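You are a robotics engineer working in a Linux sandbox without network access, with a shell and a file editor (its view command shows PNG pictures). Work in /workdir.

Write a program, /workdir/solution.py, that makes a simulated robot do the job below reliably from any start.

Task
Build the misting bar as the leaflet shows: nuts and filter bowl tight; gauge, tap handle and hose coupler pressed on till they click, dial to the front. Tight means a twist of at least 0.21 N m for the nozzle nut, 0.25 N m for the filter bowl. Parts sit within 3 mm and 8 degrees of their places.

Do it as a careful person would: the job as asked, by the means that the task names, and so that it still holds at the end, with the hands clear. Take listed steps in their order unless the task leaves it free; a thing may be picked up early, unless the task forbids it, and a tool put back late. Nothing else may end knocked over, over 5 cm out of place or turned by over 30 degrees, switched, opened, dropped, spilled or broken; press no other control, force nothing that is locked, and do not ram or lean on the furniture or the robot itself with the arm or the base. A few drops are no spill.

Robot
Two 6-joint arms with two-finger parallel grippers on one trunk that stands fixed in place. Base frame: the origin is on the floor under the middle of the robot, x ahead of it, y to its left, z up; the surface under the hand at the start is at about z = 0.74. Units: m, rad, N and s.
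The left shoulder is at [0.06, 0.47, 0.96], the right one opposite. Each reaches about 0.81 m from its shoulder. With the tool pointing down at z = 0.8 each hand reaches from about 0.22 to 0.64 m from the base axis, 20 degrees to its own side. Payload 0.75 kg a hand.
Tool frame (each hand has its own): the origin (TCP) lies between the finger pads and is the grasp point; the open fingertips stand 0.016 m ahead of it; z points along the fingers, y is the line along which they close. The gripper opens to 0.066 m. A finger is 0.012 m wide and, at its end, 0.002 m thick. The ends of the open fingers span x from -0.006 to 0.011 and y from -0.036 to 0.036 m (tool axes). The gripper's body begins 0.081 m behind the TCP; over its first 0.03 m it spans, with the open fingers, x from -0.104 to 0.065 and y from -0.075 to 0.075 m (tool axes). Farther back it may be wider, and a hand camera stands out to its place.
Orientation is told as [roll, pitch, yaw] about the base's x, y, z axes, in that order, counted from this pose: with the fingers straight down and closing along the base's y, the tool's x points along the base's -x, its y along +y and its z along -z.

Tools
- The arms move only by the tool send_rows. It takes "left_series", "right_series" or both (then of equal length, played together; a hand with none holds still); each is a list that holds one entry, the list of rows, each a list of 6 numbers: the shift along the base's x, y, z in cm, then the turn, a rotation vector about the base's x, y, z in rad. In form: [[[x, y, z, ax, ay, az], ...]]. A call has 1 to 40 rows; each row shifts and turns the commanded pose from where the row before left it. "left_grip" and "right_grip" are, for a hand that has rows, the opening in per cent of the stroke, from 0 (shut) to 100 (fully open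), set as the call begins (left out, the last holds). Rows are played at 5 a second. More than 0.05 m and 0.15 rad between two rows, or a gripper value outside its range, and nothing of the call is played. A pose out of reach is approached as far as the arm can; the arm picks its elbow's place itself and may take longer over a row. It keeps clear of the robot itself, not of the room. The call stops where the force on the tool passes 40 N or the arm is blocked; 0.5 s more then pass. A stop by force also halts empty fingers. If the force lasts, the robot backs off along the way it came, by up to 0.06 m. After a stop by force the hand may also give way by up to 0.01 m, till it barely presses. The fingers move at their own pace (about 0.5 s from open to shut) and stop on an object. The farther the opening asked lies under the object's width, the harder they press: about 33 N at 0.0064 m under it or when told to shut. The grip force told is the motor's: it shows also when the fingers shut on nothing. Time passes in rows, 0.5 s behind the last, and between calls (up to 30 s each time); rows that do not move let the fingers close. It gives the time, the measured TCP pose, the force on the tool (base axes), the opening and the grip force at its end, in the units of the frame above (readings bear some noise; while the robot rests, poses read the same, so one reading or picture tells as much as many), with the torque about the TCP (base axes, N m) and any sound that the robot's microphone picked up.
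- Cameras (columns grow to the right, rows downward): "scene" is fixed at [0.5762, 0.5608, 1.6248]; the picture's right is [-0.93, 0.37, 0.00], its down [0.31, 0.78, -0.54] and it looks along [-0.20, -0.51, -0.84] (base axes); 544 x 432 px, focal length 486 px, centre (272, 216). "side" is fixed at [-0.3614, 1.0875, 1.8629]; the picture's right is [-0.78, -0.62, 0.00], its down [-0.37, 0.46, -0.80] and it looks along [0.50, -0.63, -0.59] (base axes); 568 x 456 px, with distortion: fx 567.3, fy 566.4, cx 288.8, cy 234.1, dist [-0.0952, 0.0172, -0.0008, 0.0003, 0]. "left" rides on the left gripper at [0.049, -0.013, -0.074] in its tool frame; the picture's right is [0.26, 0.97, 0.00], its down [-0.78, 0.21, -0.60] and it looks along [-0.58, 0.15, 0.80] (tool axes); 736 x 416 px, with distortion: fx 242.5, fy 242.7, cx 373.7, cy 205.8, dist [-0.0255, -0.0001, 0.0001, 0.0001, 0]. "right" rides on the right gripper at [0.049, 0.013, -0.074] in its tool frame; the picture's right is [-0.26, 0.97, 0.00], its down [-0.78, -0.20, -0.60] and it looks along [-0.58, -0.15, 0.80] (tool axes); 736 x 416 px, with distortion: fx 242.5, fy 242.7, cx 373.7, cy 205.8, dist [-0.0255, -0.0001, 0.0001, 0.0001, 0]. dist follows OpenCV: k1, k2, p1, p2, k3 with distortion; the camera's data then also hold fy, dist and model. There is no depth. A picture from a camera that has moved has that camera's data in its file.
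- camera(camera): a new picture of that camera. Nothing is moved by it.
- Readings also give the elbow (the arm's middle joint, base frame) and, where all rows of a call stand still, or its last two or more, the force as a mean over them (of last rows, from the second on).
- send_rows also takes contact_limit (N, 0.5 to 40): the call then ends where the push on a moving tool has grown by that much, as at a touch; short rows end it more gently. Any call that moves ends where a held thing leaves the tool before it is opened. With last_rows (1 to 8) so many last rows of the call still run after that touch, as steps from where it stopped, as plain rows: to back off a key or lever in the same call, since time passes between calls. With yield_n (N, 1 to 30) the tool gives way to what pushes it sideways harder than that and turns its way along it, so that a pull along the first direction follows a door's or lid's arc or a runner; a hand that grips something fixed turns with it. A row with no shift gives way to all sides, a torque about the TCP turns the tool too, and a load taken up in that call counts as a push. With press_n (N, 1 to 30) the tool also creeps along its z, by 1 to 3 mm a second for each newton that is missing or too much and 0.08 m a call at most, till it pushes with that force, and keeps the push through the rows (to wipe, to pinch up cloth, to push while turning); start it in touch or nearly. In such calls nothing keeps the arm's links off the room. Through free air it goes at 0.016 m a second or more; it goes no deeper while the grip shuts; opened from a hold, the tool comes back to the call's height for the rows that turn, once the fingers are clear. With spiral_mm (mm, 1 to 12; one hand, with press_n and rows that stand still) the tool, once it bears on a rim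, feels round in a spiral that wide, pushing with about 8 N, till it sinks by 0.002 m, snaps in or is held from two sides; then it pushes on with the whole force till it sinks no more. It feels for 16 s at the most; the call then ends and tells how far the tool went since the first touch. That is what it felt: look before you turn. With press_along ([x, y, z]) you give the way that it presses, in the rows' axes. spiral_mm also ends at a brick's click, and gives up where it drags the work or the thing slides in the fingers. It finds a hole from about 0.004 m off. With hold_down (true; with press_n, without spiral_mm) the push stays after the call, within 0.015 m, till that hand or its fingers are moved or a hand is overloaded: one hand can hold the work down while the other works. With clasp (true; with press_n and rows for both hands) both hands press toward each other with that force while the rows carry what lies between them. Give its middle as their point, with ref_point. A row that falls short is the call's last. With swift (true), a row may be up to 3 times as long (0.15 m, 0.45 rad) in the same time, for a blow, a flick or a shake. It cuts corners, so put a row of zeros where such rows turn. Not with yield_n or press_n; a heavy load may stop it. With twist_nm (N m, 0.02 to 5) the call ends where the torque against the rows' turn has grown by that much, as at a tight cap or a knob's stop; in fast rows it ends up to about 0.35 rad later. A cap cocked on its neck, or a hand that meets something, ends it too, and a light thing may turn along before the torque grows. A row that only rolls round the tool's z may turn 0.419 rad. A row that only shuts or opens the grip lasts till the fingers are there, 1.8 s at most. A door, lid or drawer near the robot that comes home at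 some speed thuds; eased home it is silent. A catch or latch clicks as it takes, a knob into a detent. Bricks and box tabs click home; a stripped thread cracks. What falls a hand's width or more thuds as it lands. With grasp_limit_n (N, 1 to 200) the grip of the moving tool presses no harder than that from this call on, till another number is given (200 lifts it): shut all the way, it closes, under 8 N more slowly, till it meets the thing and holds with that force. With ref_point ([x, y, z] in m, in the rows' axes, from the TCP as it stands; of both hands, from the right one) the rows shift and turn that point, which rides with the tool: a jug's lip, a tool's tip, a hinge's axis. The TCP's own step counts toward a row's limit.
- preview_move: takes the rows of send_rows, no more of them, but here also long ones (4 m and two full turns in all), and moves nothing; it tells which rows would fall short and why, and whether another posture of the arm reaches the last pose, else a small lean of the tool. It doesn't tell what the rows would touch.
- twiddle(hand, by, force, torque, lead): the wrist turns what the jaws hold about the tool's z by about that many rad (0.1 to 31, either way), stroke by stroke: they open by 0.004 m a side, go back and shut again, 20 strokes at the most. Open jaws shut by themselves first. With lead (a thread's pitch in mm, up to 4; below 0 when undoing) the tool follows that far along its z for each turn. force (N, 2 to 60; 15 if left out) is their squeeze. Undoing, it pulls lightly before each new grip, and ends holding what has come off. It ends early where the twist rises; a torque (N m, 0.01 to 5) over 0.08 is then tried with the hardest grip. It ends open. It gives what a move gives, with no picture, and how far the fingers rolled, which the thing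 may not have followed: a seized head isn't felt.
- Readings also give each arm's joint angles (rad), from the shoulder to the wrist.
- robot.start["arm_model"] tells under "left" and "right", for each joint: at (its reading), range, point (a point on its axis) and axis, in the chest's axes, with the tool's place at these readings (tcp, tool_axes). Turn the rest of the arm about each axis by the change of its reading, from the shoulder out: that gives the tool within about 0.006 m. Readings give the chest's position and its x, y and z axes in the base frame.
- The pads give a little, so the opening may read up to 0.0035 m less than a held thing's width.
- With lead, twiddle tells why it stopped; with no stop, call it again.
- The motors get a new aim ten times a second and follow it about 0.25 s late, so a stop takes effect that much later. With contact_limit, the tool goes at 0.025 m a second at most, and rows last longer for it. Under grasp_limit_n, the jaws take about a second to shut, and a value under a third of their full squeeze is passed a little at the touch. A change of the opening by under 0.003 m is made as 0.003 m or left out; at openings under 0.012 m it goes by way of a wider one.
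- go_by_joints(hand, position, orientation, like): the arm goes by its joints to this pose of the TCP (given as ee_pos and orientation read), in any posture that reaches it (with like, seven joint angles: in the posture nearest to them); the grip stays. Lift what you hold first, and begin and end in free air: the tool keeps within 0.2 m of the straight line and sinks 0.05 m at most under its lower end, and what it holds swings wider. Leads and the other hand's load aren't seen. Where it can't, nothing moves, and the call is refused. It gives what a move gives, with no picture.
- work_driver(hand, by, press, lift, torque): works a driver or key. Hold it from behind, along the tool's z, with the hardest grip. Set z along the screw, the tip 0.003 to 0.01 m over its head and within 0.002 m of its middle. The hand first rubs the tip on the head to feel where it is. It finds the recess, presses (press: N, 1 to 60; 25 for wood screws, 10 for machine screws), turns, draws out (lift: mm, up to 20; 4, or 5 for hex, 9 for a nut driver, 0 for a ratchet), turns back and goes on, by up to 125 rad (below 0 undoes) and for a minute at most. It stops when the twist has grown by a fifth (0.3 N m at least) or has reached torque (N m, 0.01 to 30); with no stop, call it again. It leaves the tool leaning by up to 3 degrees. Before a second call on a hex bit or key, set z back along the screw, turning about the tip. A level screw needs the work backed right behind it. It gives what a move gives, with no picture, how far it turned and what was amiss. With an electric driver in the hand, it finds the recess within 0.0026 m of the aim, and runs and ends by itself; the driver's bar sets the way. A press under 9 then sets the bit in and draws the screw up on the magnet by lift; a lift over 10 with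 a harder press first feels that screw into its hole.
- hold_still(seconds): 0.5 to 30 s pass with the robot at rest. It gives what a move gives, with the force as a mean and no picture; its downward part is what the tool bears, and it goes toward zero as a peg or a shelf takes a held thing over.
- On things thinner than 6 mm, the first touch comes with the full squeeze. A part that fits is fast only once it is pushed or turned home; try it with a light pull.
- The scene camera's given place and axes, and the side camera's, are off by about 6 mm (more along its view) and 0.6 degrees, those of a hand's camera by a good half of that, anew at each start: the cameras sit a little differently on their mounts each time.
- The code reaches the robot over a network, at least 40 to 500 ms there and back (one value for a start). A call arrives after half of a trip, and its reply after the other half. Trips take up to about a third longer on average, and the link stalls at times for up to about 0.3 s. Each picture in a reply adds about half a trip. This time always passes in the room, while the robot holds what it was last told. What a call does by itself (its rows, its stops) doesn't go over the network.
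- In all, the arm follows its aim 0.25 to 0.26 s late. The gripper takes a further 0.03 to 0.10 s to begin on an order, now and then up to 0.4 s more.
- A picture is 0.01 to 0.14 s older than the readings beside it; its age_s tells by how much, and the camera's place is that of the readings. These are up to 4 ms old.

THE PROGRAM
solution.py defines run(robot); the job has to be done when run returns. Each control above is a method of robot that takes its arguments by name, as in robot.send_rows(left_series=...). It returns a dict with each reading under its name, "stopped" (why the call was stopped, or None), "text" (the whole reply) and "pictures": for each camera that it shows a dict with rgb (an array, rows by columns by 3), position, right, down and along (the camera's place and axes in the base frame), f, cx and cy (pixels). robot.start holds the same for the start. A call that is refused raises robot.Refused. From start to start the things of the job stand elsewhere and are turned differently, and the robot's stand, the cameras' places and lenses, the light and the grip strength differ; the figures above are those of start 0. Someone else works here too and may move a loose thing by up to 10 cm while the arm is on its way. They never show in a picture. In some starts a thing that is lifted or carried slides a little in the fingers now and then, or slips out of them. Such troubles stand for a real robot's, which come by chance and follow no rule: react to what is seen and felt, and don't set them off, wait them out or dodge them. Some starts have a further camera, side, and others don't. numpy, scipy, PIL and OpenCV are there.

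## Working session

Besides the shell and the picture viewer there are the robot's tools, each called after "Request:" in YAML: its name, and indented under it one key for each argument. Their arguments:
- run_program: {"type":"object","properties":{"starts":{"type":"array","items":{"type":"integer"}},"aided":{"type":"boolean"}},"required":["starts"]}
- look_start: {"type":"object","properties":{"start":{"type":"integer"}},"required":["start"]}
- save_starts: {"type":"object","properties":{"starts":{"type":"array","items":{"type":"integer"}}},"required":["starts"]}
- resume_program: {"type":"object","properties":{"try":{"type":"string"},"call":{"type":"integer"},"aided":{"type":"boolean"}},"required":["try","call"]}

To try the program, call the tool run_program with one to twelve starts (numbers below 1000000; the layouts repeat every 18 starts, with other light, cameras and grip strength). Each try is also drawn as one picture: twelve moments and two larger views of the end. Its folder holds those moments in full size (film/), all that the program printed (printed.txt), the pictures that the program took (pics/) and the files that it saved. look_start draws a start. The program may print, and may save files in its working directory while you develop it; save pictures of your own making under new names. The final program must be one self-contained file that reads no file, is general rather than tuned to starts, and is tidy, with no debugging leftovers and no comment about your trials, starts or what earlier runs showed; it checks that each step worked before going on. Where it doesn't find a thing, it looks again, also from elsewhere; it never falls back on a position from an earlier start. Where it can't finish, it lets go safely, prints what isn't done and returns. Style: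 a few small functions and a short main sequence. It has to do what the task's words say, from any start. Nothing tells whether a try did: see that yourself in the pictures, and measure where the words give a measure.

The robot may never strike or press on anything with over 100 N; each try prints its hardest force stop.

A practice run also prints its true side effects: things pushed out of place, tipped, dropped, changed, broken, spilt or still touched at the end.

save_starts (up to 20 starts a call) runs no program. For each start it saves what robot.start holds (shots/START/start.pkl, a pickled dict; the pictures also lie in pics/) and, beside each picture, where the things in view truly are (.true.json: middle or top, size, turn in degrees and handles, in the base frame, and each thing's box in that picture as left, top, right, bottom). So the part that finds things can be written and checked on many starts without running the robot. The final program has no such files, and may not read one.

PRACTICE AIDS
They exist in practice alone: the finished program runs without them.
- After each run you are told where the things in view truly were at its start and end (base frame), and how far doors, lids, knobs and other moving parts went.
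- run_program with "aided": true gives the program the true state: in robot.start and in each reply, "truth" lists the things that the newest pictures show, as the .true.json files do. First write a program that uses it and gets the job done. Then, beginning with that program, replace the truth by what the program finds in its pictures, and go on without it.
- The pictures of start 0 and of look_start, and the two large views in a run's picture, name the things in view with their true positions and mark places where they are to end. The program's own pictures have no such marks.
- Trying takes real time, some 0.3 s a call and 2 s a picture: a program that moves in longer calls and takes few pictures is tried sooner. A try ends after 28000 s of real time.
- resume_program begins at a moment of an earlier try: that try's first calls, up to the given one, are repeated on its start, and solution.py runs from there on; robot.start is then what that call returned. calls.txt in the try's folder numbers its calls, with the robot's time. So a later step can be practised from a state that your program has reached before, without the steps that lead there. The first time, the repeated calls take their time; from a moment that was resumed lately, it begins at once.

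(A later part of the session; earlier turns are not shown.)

View /workdir/tmp/a.png

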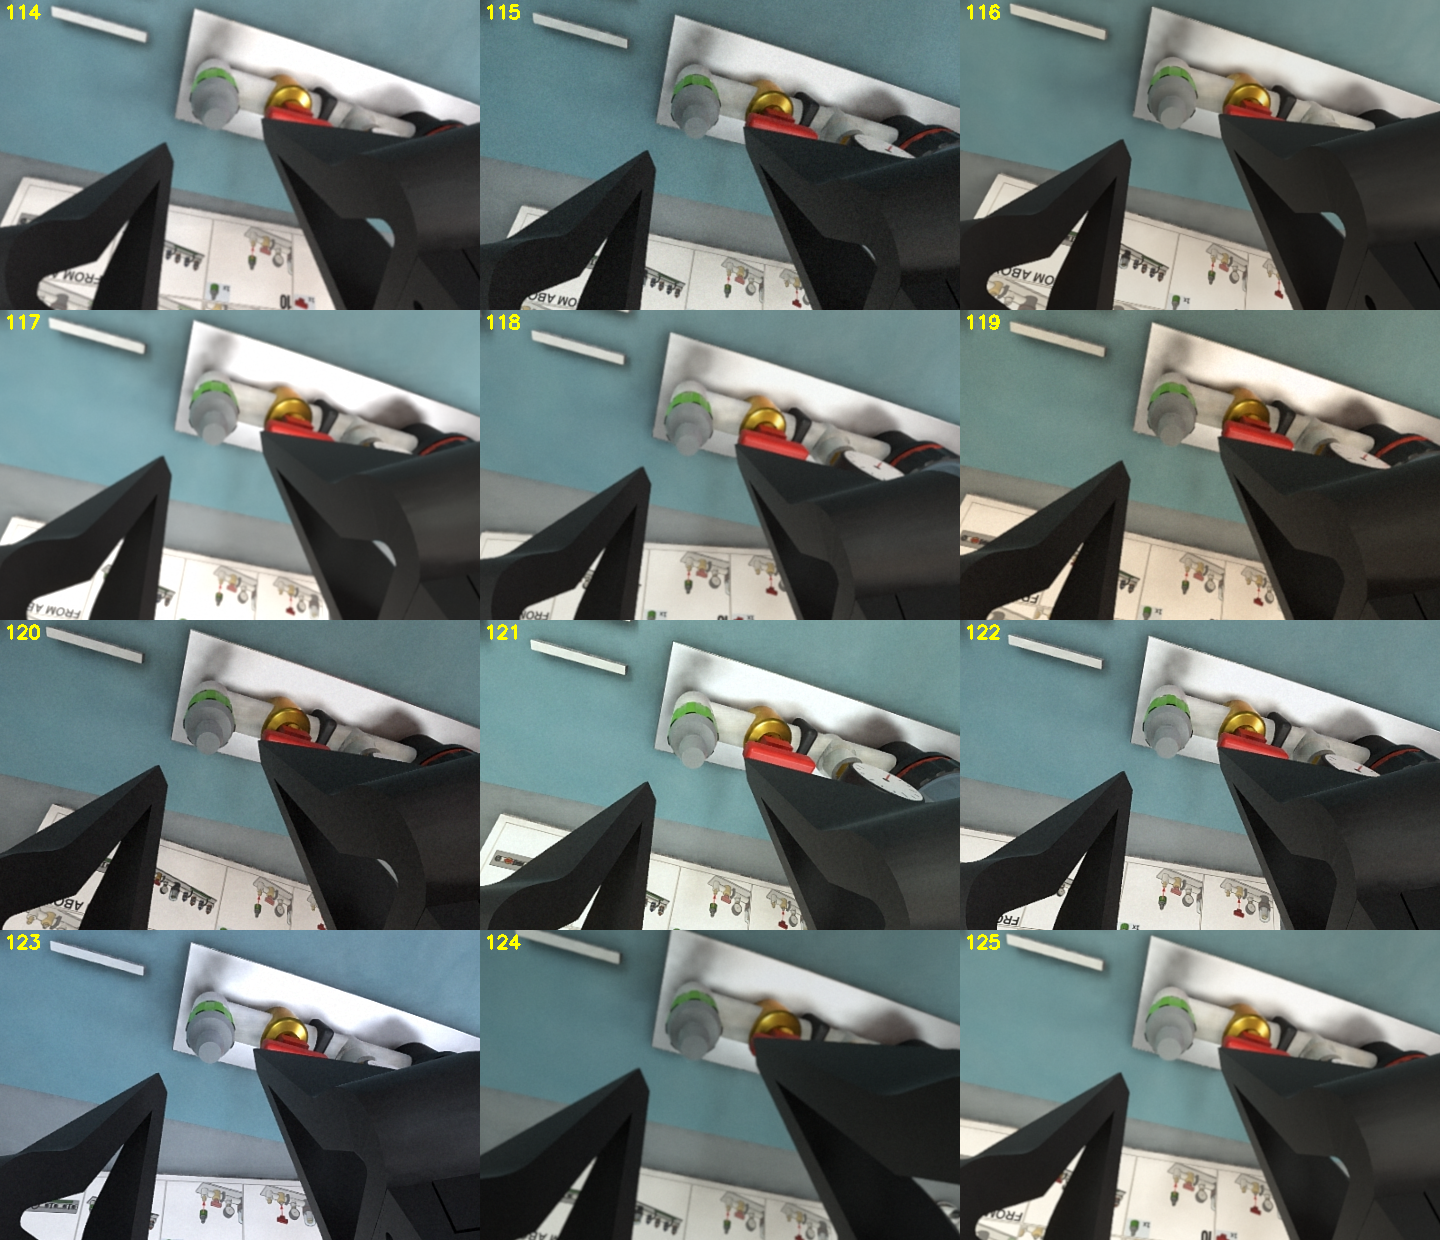

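View /workdir/tmp/b.png

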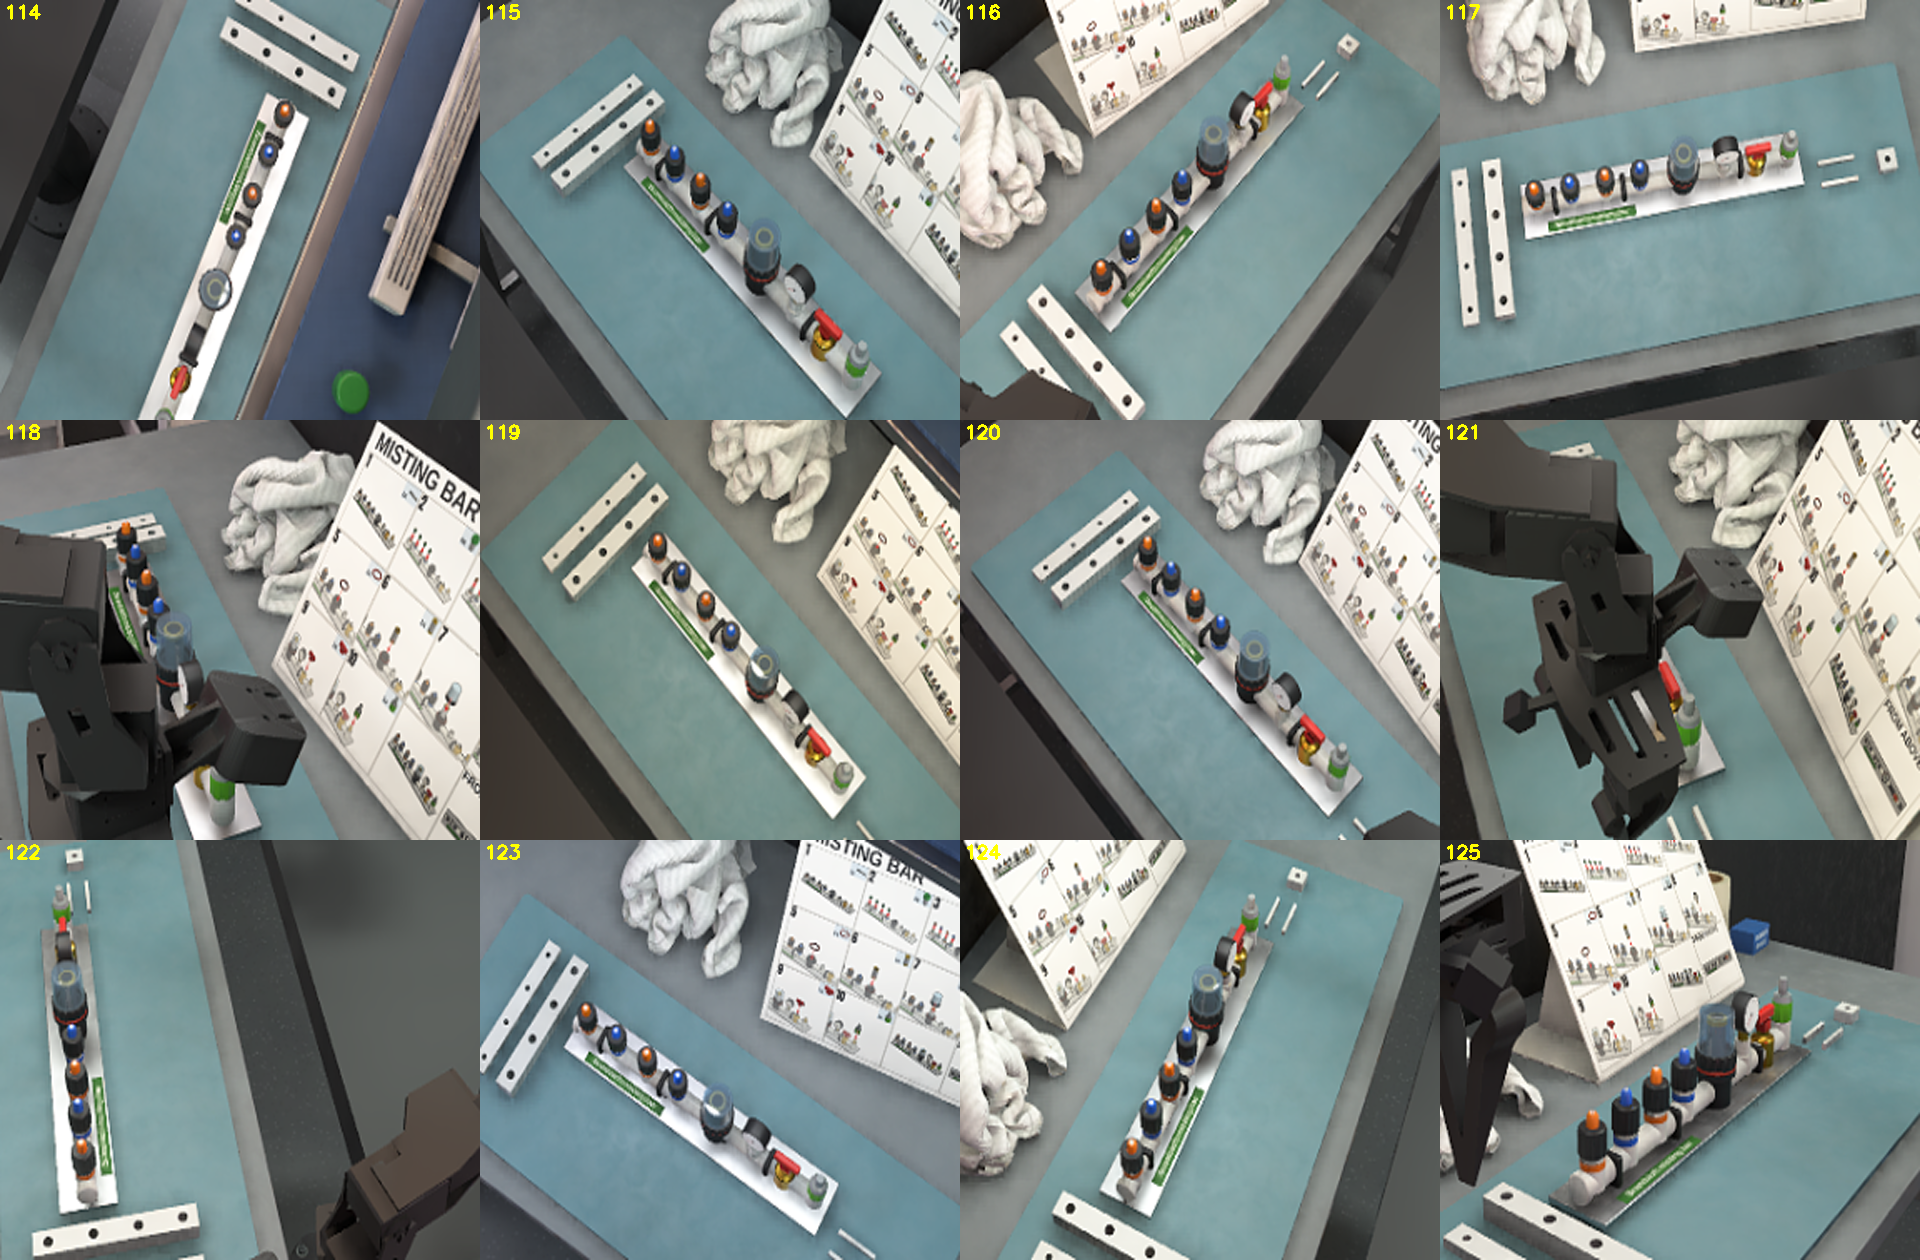

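View /workdir/runs/044_start121/film.png

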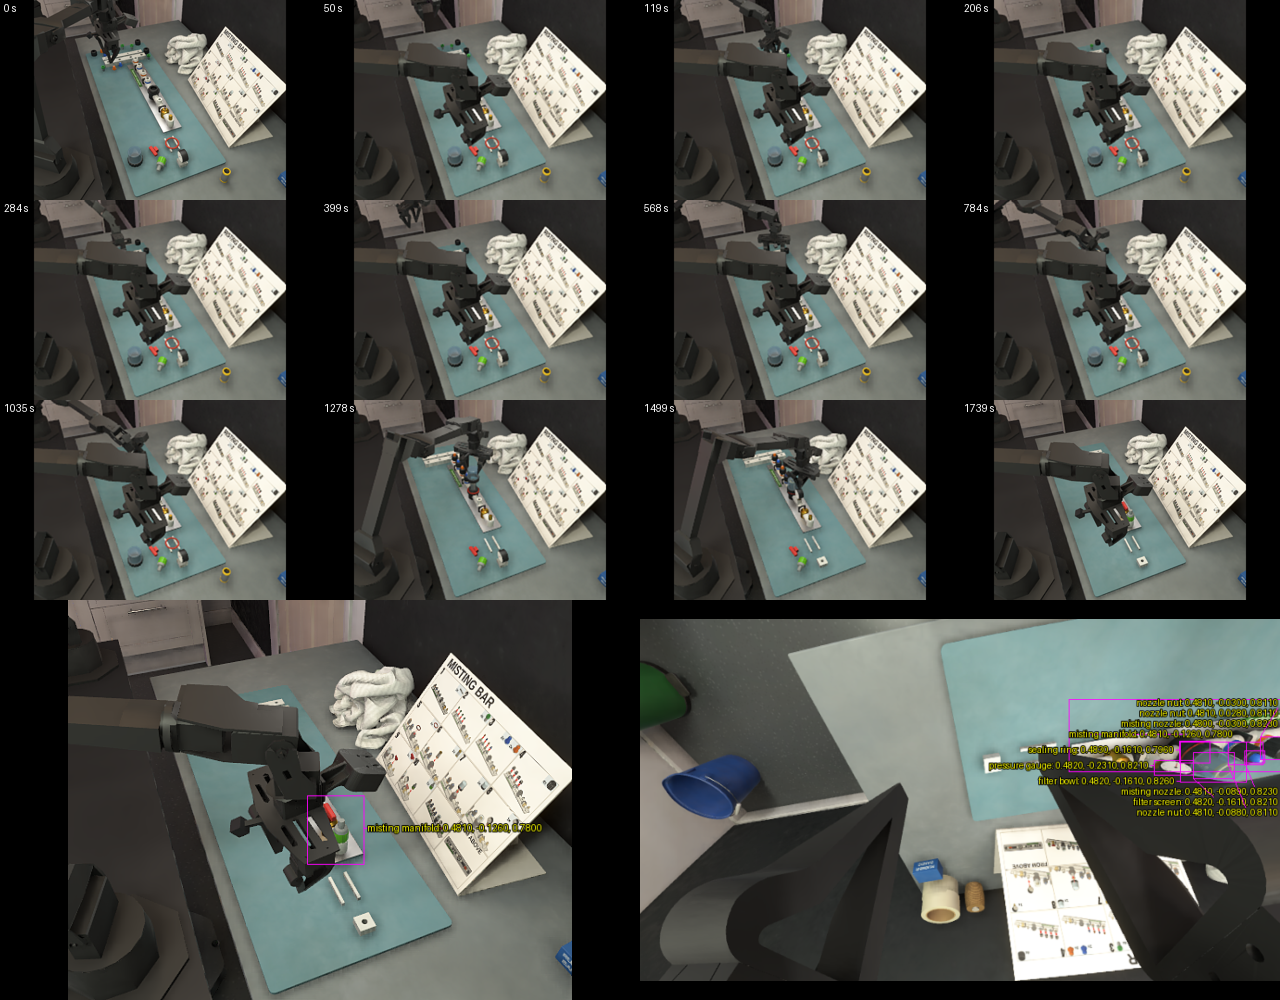

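View /workdir/runs/044_start118/film.png

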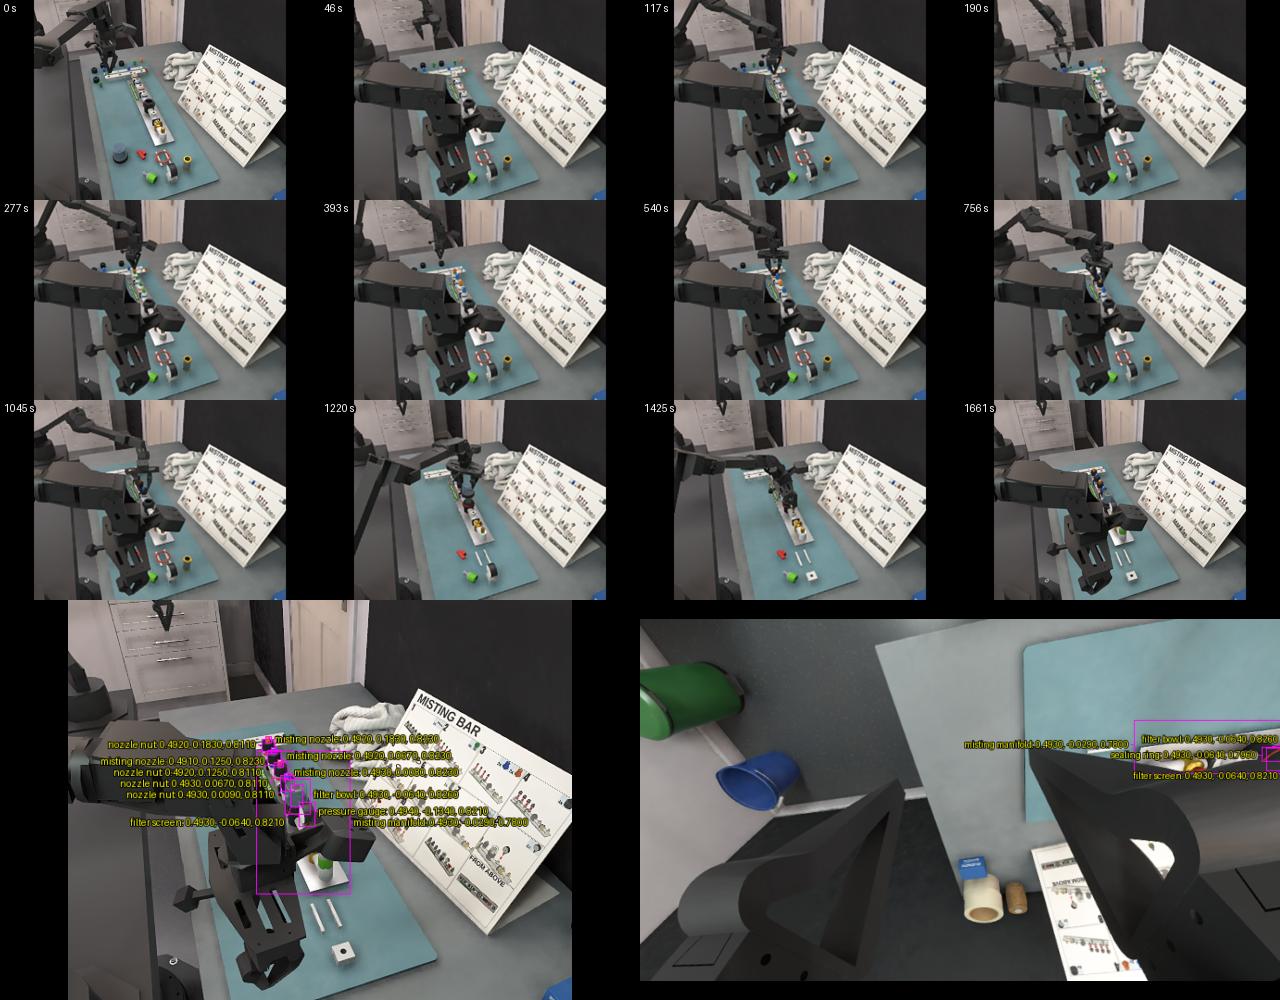

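```bash
cd /workdir && for s in 114 115 116 117 118 119 120 121 122 123 124 125; do d=runs/044_start$s; cmp -s $d/solution.py solution.py && echo -n "$s same "; echo "clicks $(grep -ci click $d/calls.txt) thuds $(grep -ci thud $d/calls.txt) cracks $(grep -ci crack $d/calls.txt)"; done; tail -5 runs/044_start121/calls.txt | cut -c1-400; sed -n 1590,1878p solution.py
```

```text
114 same clicks 0 thuds 0 cracks 0
115 same clicks 0 thuds 0 cracks 0
116 same clicks 0 thuds 0 cracks 0
117 same clicks 0 thuds 0 cracks 0
118 same clicks 0 thuds 0 cracks 0
119 same clicks 0 thuds 0 cracks 0
120 same clicks 0 thuds 0 cracks 0
121 same clicks 0 thuds 0 cracks 0
122 same clicks 0 thuds 0 cracks 0
123 same clicks 0 thuds 0 cracks 0
124 same clicks 0 thuds 0 cracks 0
125 same clicks 0 thuds 0 cracks 0
976 1731.4 s camera
977 1732.8 s send_rows
978 1733.9 s send_rows
979 1735.5 s send_rows
980 1738.7 s send_rows

def choose(bench, seat):
    """The loose part that is easiest to bring, and the first move on its cheapest way to the seat."""
    kind, goal, options = seat.kind, seat.at(bench, seat.release), []
    for part in bench.loose(kind):
        obstacles = bench.scene(part) + BEHIND
        takes = usable(bench.arms, kind, part.pose, obstacles, True)
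        options.append((part, obstacles, takes, usable(bench.arms, kind, goal, obstacles, False, takes)))
    part, obstacles, takes, puts = min(options, key=lambda option: (cheapest(*option[2:])[0], -len(option[2])))
    if takes and cheapest(takes, puts)[0] > 8:
        puts = with_detours(bench.arms, kind, usable(bench.arms, kind, goal, obstacles, False), obstacles)
    if takes and cheapest(takes, puts)[0] > 14:
        puts = with_detours(bench.arms, kind, puts, obstacles)
    return part, cheapest(takes, puts)


def shove(bench, blocked):
    """Pushes a part that no grasp gets at, or else a loose neighbour of it, into the open with the shut fingertips."""
    crowd = [part for part in bench.parts if not part.fitted and norm(part.middle - blocked.middle) < 0.07]
    for part in sorted(crowd, key=lambda part: norm(part.middle - blocked.middle)):
        cost, *push = best_push(bench.arms, part, bench.scene(part) + BEHIND)
        if cost < np.inf:
            break
    else:
        raise Setback(f'the {blocked.kind.name} cannot be reached')
    bench.in_doubt, (arm, P, way) = part, push
    bench.use(arm)
    arm.travel(shifted(P, UP * 0.045), opening=0)
    bench.look(arm)
    arm.settle(shifted(P, UP * 0.028))
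    arm.settle(P, tries=2)
    arm.move(*between(P, shifted(P, way), 5 * MM, 1), rest=1)
    arm.move(shifted(P, way / 2), shifted(P, UP * 0.03))
    part.pose = shifted(part.pose, way / 2)


def bring(bench, seat):
    """Brings a part to its seat, or sets it down on the way; one that is still blocked at a second look is pushed."""
    bench.search(seat.kind, np.array([0, np.sign(seat.y), 0]))
    if not bench.loose(seat.kind):
        raise Setback(f'no {seat.kind.name} is to be seen')
    part, move = choose(bench, seat)
    bench.in_doubt = part
    if move[0] == np.inf:
        if seat.blocked:
            shove(bench, part)
        seat.blocked = True
        raise Setback(f'no grasp gets at the {part.kind.name}')
    arm, grasp, part.pose, target = move[1:]
    spin = inv(seat.at(bench, seat.release)) @ target
    direct = norm(spin[:3, 3]) < MM
    grasp.price += 1
    bench.tried.append(Part(part.kind, part.pose))
    G = take(bench, arm, part, grasp)
    for either in bench.arms:
        either.clicked = False
    if direct:
        lower(bench, arm, part, G, grasp, lambda: seat.at(bench, seat.release) @ spin, seat.mouth - seat.release)
        confirm(bench, seat, part, arm, seat.play)
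    else:
        set_down(bench, arm, part, G, grasp, target)
    grasp.price -= 1


# ---------------------------------------------------------------- making parts fast

class Turning:
    """The strokes in which a hand turns a part about its upright axis, from the yaw `first` down to `last`."""

    def __init__(self, bench, seat):
        self.bench, self.seat, self.grasp = bench, seat, seat.kind.grasps[0]
        self.foot, self.pull = np.clip(seat.part.pose[2, 3], seat.home, seat.rest), np.zeros(3)
        self.arm, self.lean, self.first, self.last = strokes(
            bench.arms, self.centre(), self.grasp.opening, bench.scene(seat.part) + BEHIND)

    def centre(self):
        return self.seat.at(self.bench, self.foot + apply(self.grasp.G, PINCH)[2])[:3, 3]

    def at(self, yaw):
        return pinching(self.centre(), self.lean, yaw)

    def arc(self, start, end, step=0.12, aside=0):
        yaws = np.linspace(start, end, int(abs(end - start) / step) + 2)[1:]
        return [shifted(self.at(yaw), aside * (self.first - yaw) / (self.first - self.last)) for yaw in yaws]

    def take_hold(self):
        self.bench.look(self.arm)
        self.arm.settle(self.at(self.first), tries=4)
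        grip(self.arm, self.seat.part, self.grasp)
        self.arm.move(self.at(self.first), push=8)

    def run_down(self):
        """A whole stroke; tells whether it ended early as the twist rose."""
        return not self.arm.attempt(*self.arc(self.first, self.last, aside=self.pull), push=8, twist_nm=0.14, rest=2)

    def tighten(self, enough):
        """Turns on in small steps till the twist reads enough or the fingers slip; returns the greatest twist."""
        peak = 0
        for M in self.arc(self.first, max(self.last, self.first - 1.1), 0.08):
            self.arm.move(M, push=8, rest=2)
            peak = max(peak, self.arm.torque[2])
            if peak > enough + 0.3 * abs(self.lean):
                break
        return peak

    def release(self):
        """Opens the hand and notes how far the part has sunk and the manifold been dragged; returns the yaw."""
        turn = (self.first - np.arctan2(-self.arm.pose[0, 1], self.arm.pose[1, 1]) + 0.3) % (2 * np.pi) - 0.3
        drag = -self.arm.error(self.at(self.first - turn))[:3] * [1, 1, 0]
        self.pull = np.clip(self.pull - 0.7 * drag, -8 * MM, 8 * MM)
        self.bench.slide(pose(p=0.7 * drag))
        self.foot = max(self.foot - turn / np.pi * MM, self.seat.home)
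        self.seat.part.pose = self.seat.at(self.bench, self.foot)
        self.arm.grip(self.grasp.opening)
        return self.first - turn


def screw(bench, seat, tight):
    """Turns a nut or the bowl home in strokes, and on to well over the twist that counts as tight."""
    part, turning, on_seat, is_tight = seat.part, Turning(bench, seat), False, False
    arm, first = turning.arm, turning.first
    bench.use(arm)
    arm.travel(shifted(turning.at(first), UP * 0.03), opening=turning.grasp.opening)
    arm.settle(shifted(turning.at(first), UP * 0.012), tries=2)
    for _ in range(int(26 / (first - turning.last)) + 3):
        turning.take_hold()
        is_tight = on_seat and turning.tighten(1.9 * tight) > tight + 0.06
        on_seat = not on_seat and turning.run_down()
        yaw = turning.release()
        if is_tight:
            break
        arm.move(turning.at(yaw), *turning.arc(yaw, first), rest=1)
    arm.rise(0.03)
    confirm(bench, seat, part, arm)
    if not is_tight or part.pose[2, 3] > seat.home + 2.5 * MM:
        raise Setback(f'the {part.kind.name} is not tight')


def tamp(bench, seat):
    """Centres a ring that hangs on the filter head and pushes it down, a fingertip on its high and its low side."""
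    part = seat.part
    for _ in range(4):
        centre, slope = seat.at(bench, seat.home + 9 * MM)[:3, 3], part.pose[:2, 2]
        if part.pose[2, 3] < seat.home + 4 * MM and norm(slope) < 0.1:
            return
        poses = [pinching(centre, lean, yaw) for lean in LEANS[:5] for yaw in np.arange(24) * np.pi / 12]
        prices = [20 * abs(P[1::-1, 1] * [1, -1] @ slope) for P in poses]
        arm, P = handiest(bench.arms, list(zip(prices, poses)), STROKE, BEHIND)
        above = shifted(P, UP * 0.017)
        bench.use(arm)
        arm.travel(shifted(P, UP * 0.028), opening=STROKE)
        arm.settle(shifted(P, -UP * 1.5 * MM), 0.7 * MM)
        arm.grip(51.5 * MM)
        arm.grip(58 * MM)
        arm.move(above)
        arm.grip(45 * MM)
        arm.settle(above, 0.7 * MM)
        arm.sink(above, 0.017)
        arm.move(P, push=10, rest=3)
        arm.move(shifted(P, UP * 0.015), shifted(P, UP * 0.045), rest=1)
        confirm(bench, seat, part, arm, seat.play)
    raise Setback('the ring is not down')


def press(bench, seat):
    """Pushes a part home with the shut fingertips till it clicks."""
    part, poses = seat.part, []
    if any(arm.clicked for arm in bench.arms):
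        return
    for lean in both_ways(LEANS[:6]):
        corner = np.array([4.8 * np.clip(lean / 0.2, -1, 1), 0, 4]) * MM
        for yaw in np.arange(12) * np.pi / 6:
            P = pinching(seat.at(bench, seat.rest + part.kind.height)[:3, 3], lean, yaw)
            poses.append((abs(lean), shifted(P, -P[:3, :3] @ corner)))
    arm, P = handiest(bench.arms, poses, 0, bench.scene(part) + BEHIND)
    bench.use(arm)
    arm.travel(shifted(P, UP * 0.02))
    arm.grip(0)
    arm.settle(shifted(P, UP * 6 * MM))
    arm.sink(shifted(P, UP * 6 * MM), 6 * MM)
    for push in range(10, 50, 5):
        if arm.clicked or arm.force[2] > 33 or not arm.attempt(P, push=push, rest=3):
            break
    arm.move(shifted(P, UP * 0.004), shifted(P, UP * 0.02))
    arm.grip(0.04)
    confirm(bench, seat, part, arm)
    if not arm.clicked:
        raise Setback(f'the {part.kind.name} has not clicked')


# ---------------------------------------------------------------- the job

def free_hand(arm):
    """Puts what the hand still holds back where it was taken, and lifts the hand clear."""
    arm.move(rest=3)
    if arm.taken_at is not None and arm.width > 1.5 * MM:
        above = arm.within_reach(shifted(arm.taken_at, UP * 0.05))
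        arm.travel(above)
        arm.sink(above, 0.05)
    arm.taken_at = None
    arm.grip(arm.width + 0.012 * (arm.width > 1.5 * MM))
    arm.rise(0.045)


def recover(bench, seat):
    """Frees the hands after a setback and looks for the part that it concerned: in its seat, else round about."""
    part, place = bench.in_doubt, bench.in_doubt.middle
    for arm in bench.arms:
        if arm.taken_at is not None:
            place = arm.pose[:3, 3] if arm.width < 1.5 * MM or arm.reply['stopped'] else arm.taken_at[:3, 3]
        if not arm.parked:
            free_hand(arm)
    views = bench.inspect(place * [1, 1, 0])
    near_seat = seeing(views, seat.at(bench, seat.rest)[:3, 3])
    if not (near_seat and sighted(bench, seat, part, near_seat, seat.play)):
        seat.part = None
        bench.parts.remove(part)
        bench.spot([part.kind], views)
    bench.in_doubt = seat.part


def fit(bench, seat):
    """Works on a part; tells whether it is then in its seat and fast."""
    if bench.in_doubt:
        recover(bench, seat)
    if not seat.part:
        bring(bench, seat)
    if seat.part and seat.fasten:
        seat.fasten(bench, seat)
    bench.in_doubt = None
    return seat.part is not None


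def persist(action, tries):
    """Repeats an action through setbacks till it gives a result; None if it does not."""
    for _ in range(tries):
        try:
            result = action()
            if result:
                return result
        except Setback as trouble:
            print(trouble)


def leaflet(bands):
    """The leaflet's steps in their order."""
    return ([Seat(STRAINER, y, (59.4, 42, 39.9, 39.9)) for y in OUTLET_Y]
            + [Seat(NOZZLES[band], y, (68.2, 62.6, 62.1, 62.1)) for y, band in zip(OUTLET_Y, bands)]
            + [Seat(NUT, y, (87.2, 55.5, 55.5, 50.8), partial(screw, tight=0.21)) for y in OUTLET_Y]
            + [Seat(RING, FILTER_Y, (64.5, 64.3, 56, 46), tamp, play=4),
               Seat(SCREEN, FILTER_Y, (59.2, 46.8, 46.3, 46.3)),
               Seat(BOWL, FILTER_Y, (99.5, 57.5, 57.5, 51.5), partial(screw, tight=0.25)),
               Seat(GAUGE, GAUGE_Y, (54.6, 44, 44, 42.1), press),
               Seat(HANDLE, TAP_Y, (57.1, 50.5, 50.5, 47.8), press),
               Seat(COUPLER, SPIGOT_Y, (62.4, 46, 46, 44.3), press)])


def prepare(bench):
    """Calibrates both arms, reads the bands and finds the loose parts; returns the steps."""
    views = bench.survey(bench.arms[1]) + bench.survey(bench.arms[0])
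    bench.bands = [bench.read_band(y, views) for y in OUTLET_Y]
    steps = leaflet(bench.bands)
    needed = Counter(seat.kind for seat in steps)
    for _ in range(2):
        bench.spot(needed, views)
    for kind, seat in {seat.kind: seat for seat in steps}.items():
        bench.search(kind, np.array([0, np.sign(seat.y), 0]), needed[kind])
    return steps


def finish(bench):
    """Gets both hands empty and clear."""
    for arm in bench.arms:
        if not arm.parked:
            free_hand(arm)
            arm.park()
    return True


def run(robot):
    bench = Bench(robot)
    steps = persist(partial(prepare, bench), 3)
    while steps and persist(partial(fit, bench, steps[0]), 14):
        steps.pop(0)
    persist(partial(finish, bench), 3)
    if steps == []:
        print('The misting bar is built.')
    else:
        print('Not done: ' + (', '.join(seat.kind.name for seat in steps) if steps else 'the whole job'))
```

```bash
cd /workdir && python - <<'E'
import glob,os,cv2,numpy as np
rows=[]
for s in (121,118):
    fs=sorted(glob.glob(f'runs/044_start{s}/pics/*_left.png'),key=lambda f:int(os.path.basename(f).split('_')[0]))
    print(s,len(fs),[os.path.basename(f) for f in (fs[2],fs[-1])])
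    ims=[]
    for f in (fs[2],fs[-1]):
        im=cv2.imread(f); cv2.putText(im,f'{s} {os.path.basename(f)}',(4,18),0,.6,(0,255,255),2); ims.append(im)
    rows.append(np.hstack(ims))
cv2.imwrite('tmp/a.png',np.vstack(rows))
E
cmp solution.py final_v3.py && echo same; grep -n "clicked" solution.py
```

```text
121 73 ['021_left.png', '666_left.png']
118 91 ['021_left.png', '664_left.png']
same
966:        self.clicked, self.parked, self.taken_at = False, False, None
977:        self.clicked |= any(sound in str(reply.get('heard')) for sound in ('snap', 'click'))
1645:        either.clicked = False
1757:    if any(arm.clicked for arm in bench.arms):
1771:        if arm.clicked or arm.force[2] > 33 or not arm.attempt(P, push=push, rest=3):
1776:    if not arm.clicked:
1777:        raise Setback(f'the {part.kind.name} has not clicked')
```

View /workdir/tmp/a.png

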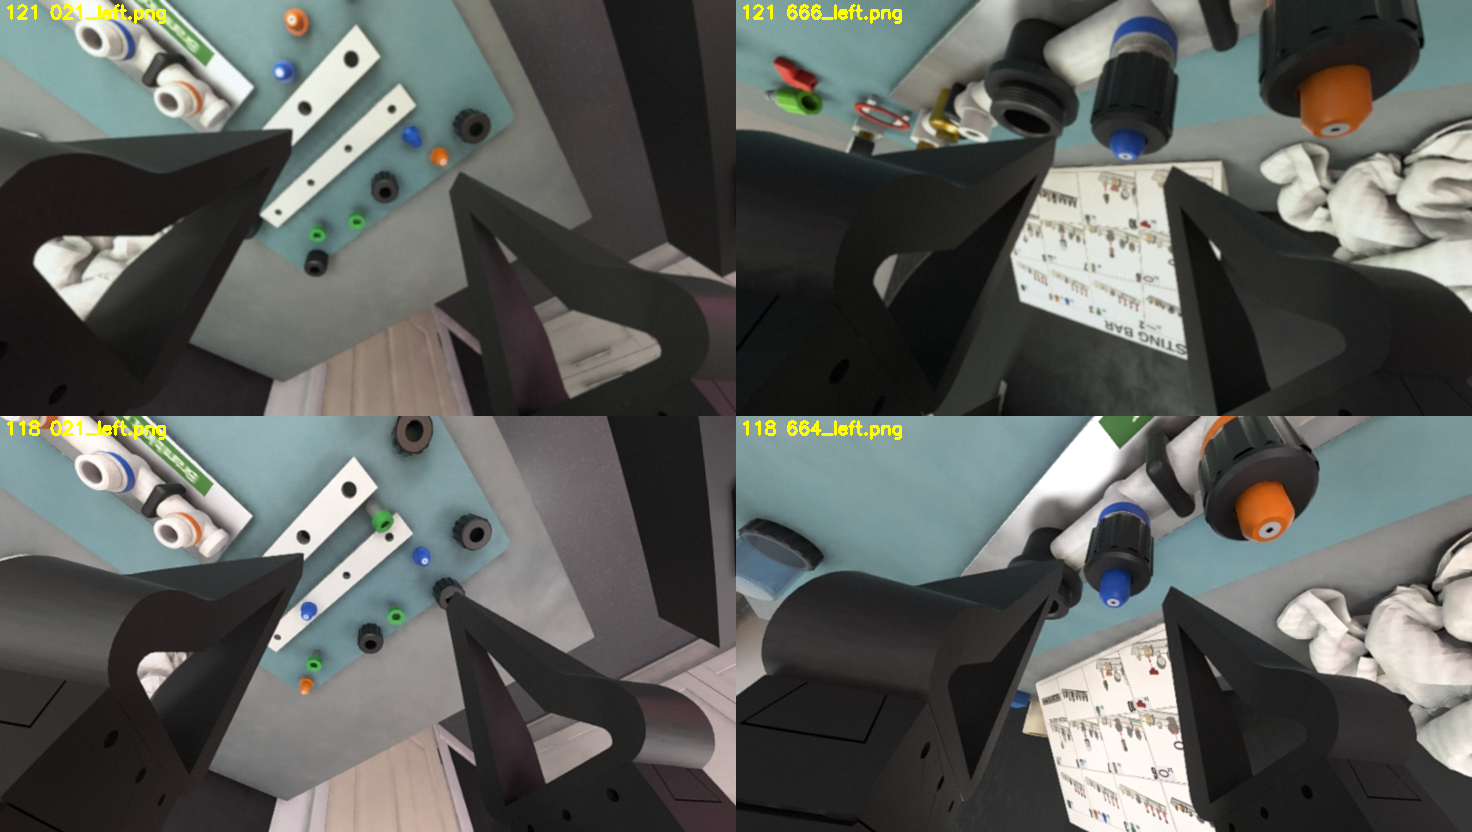

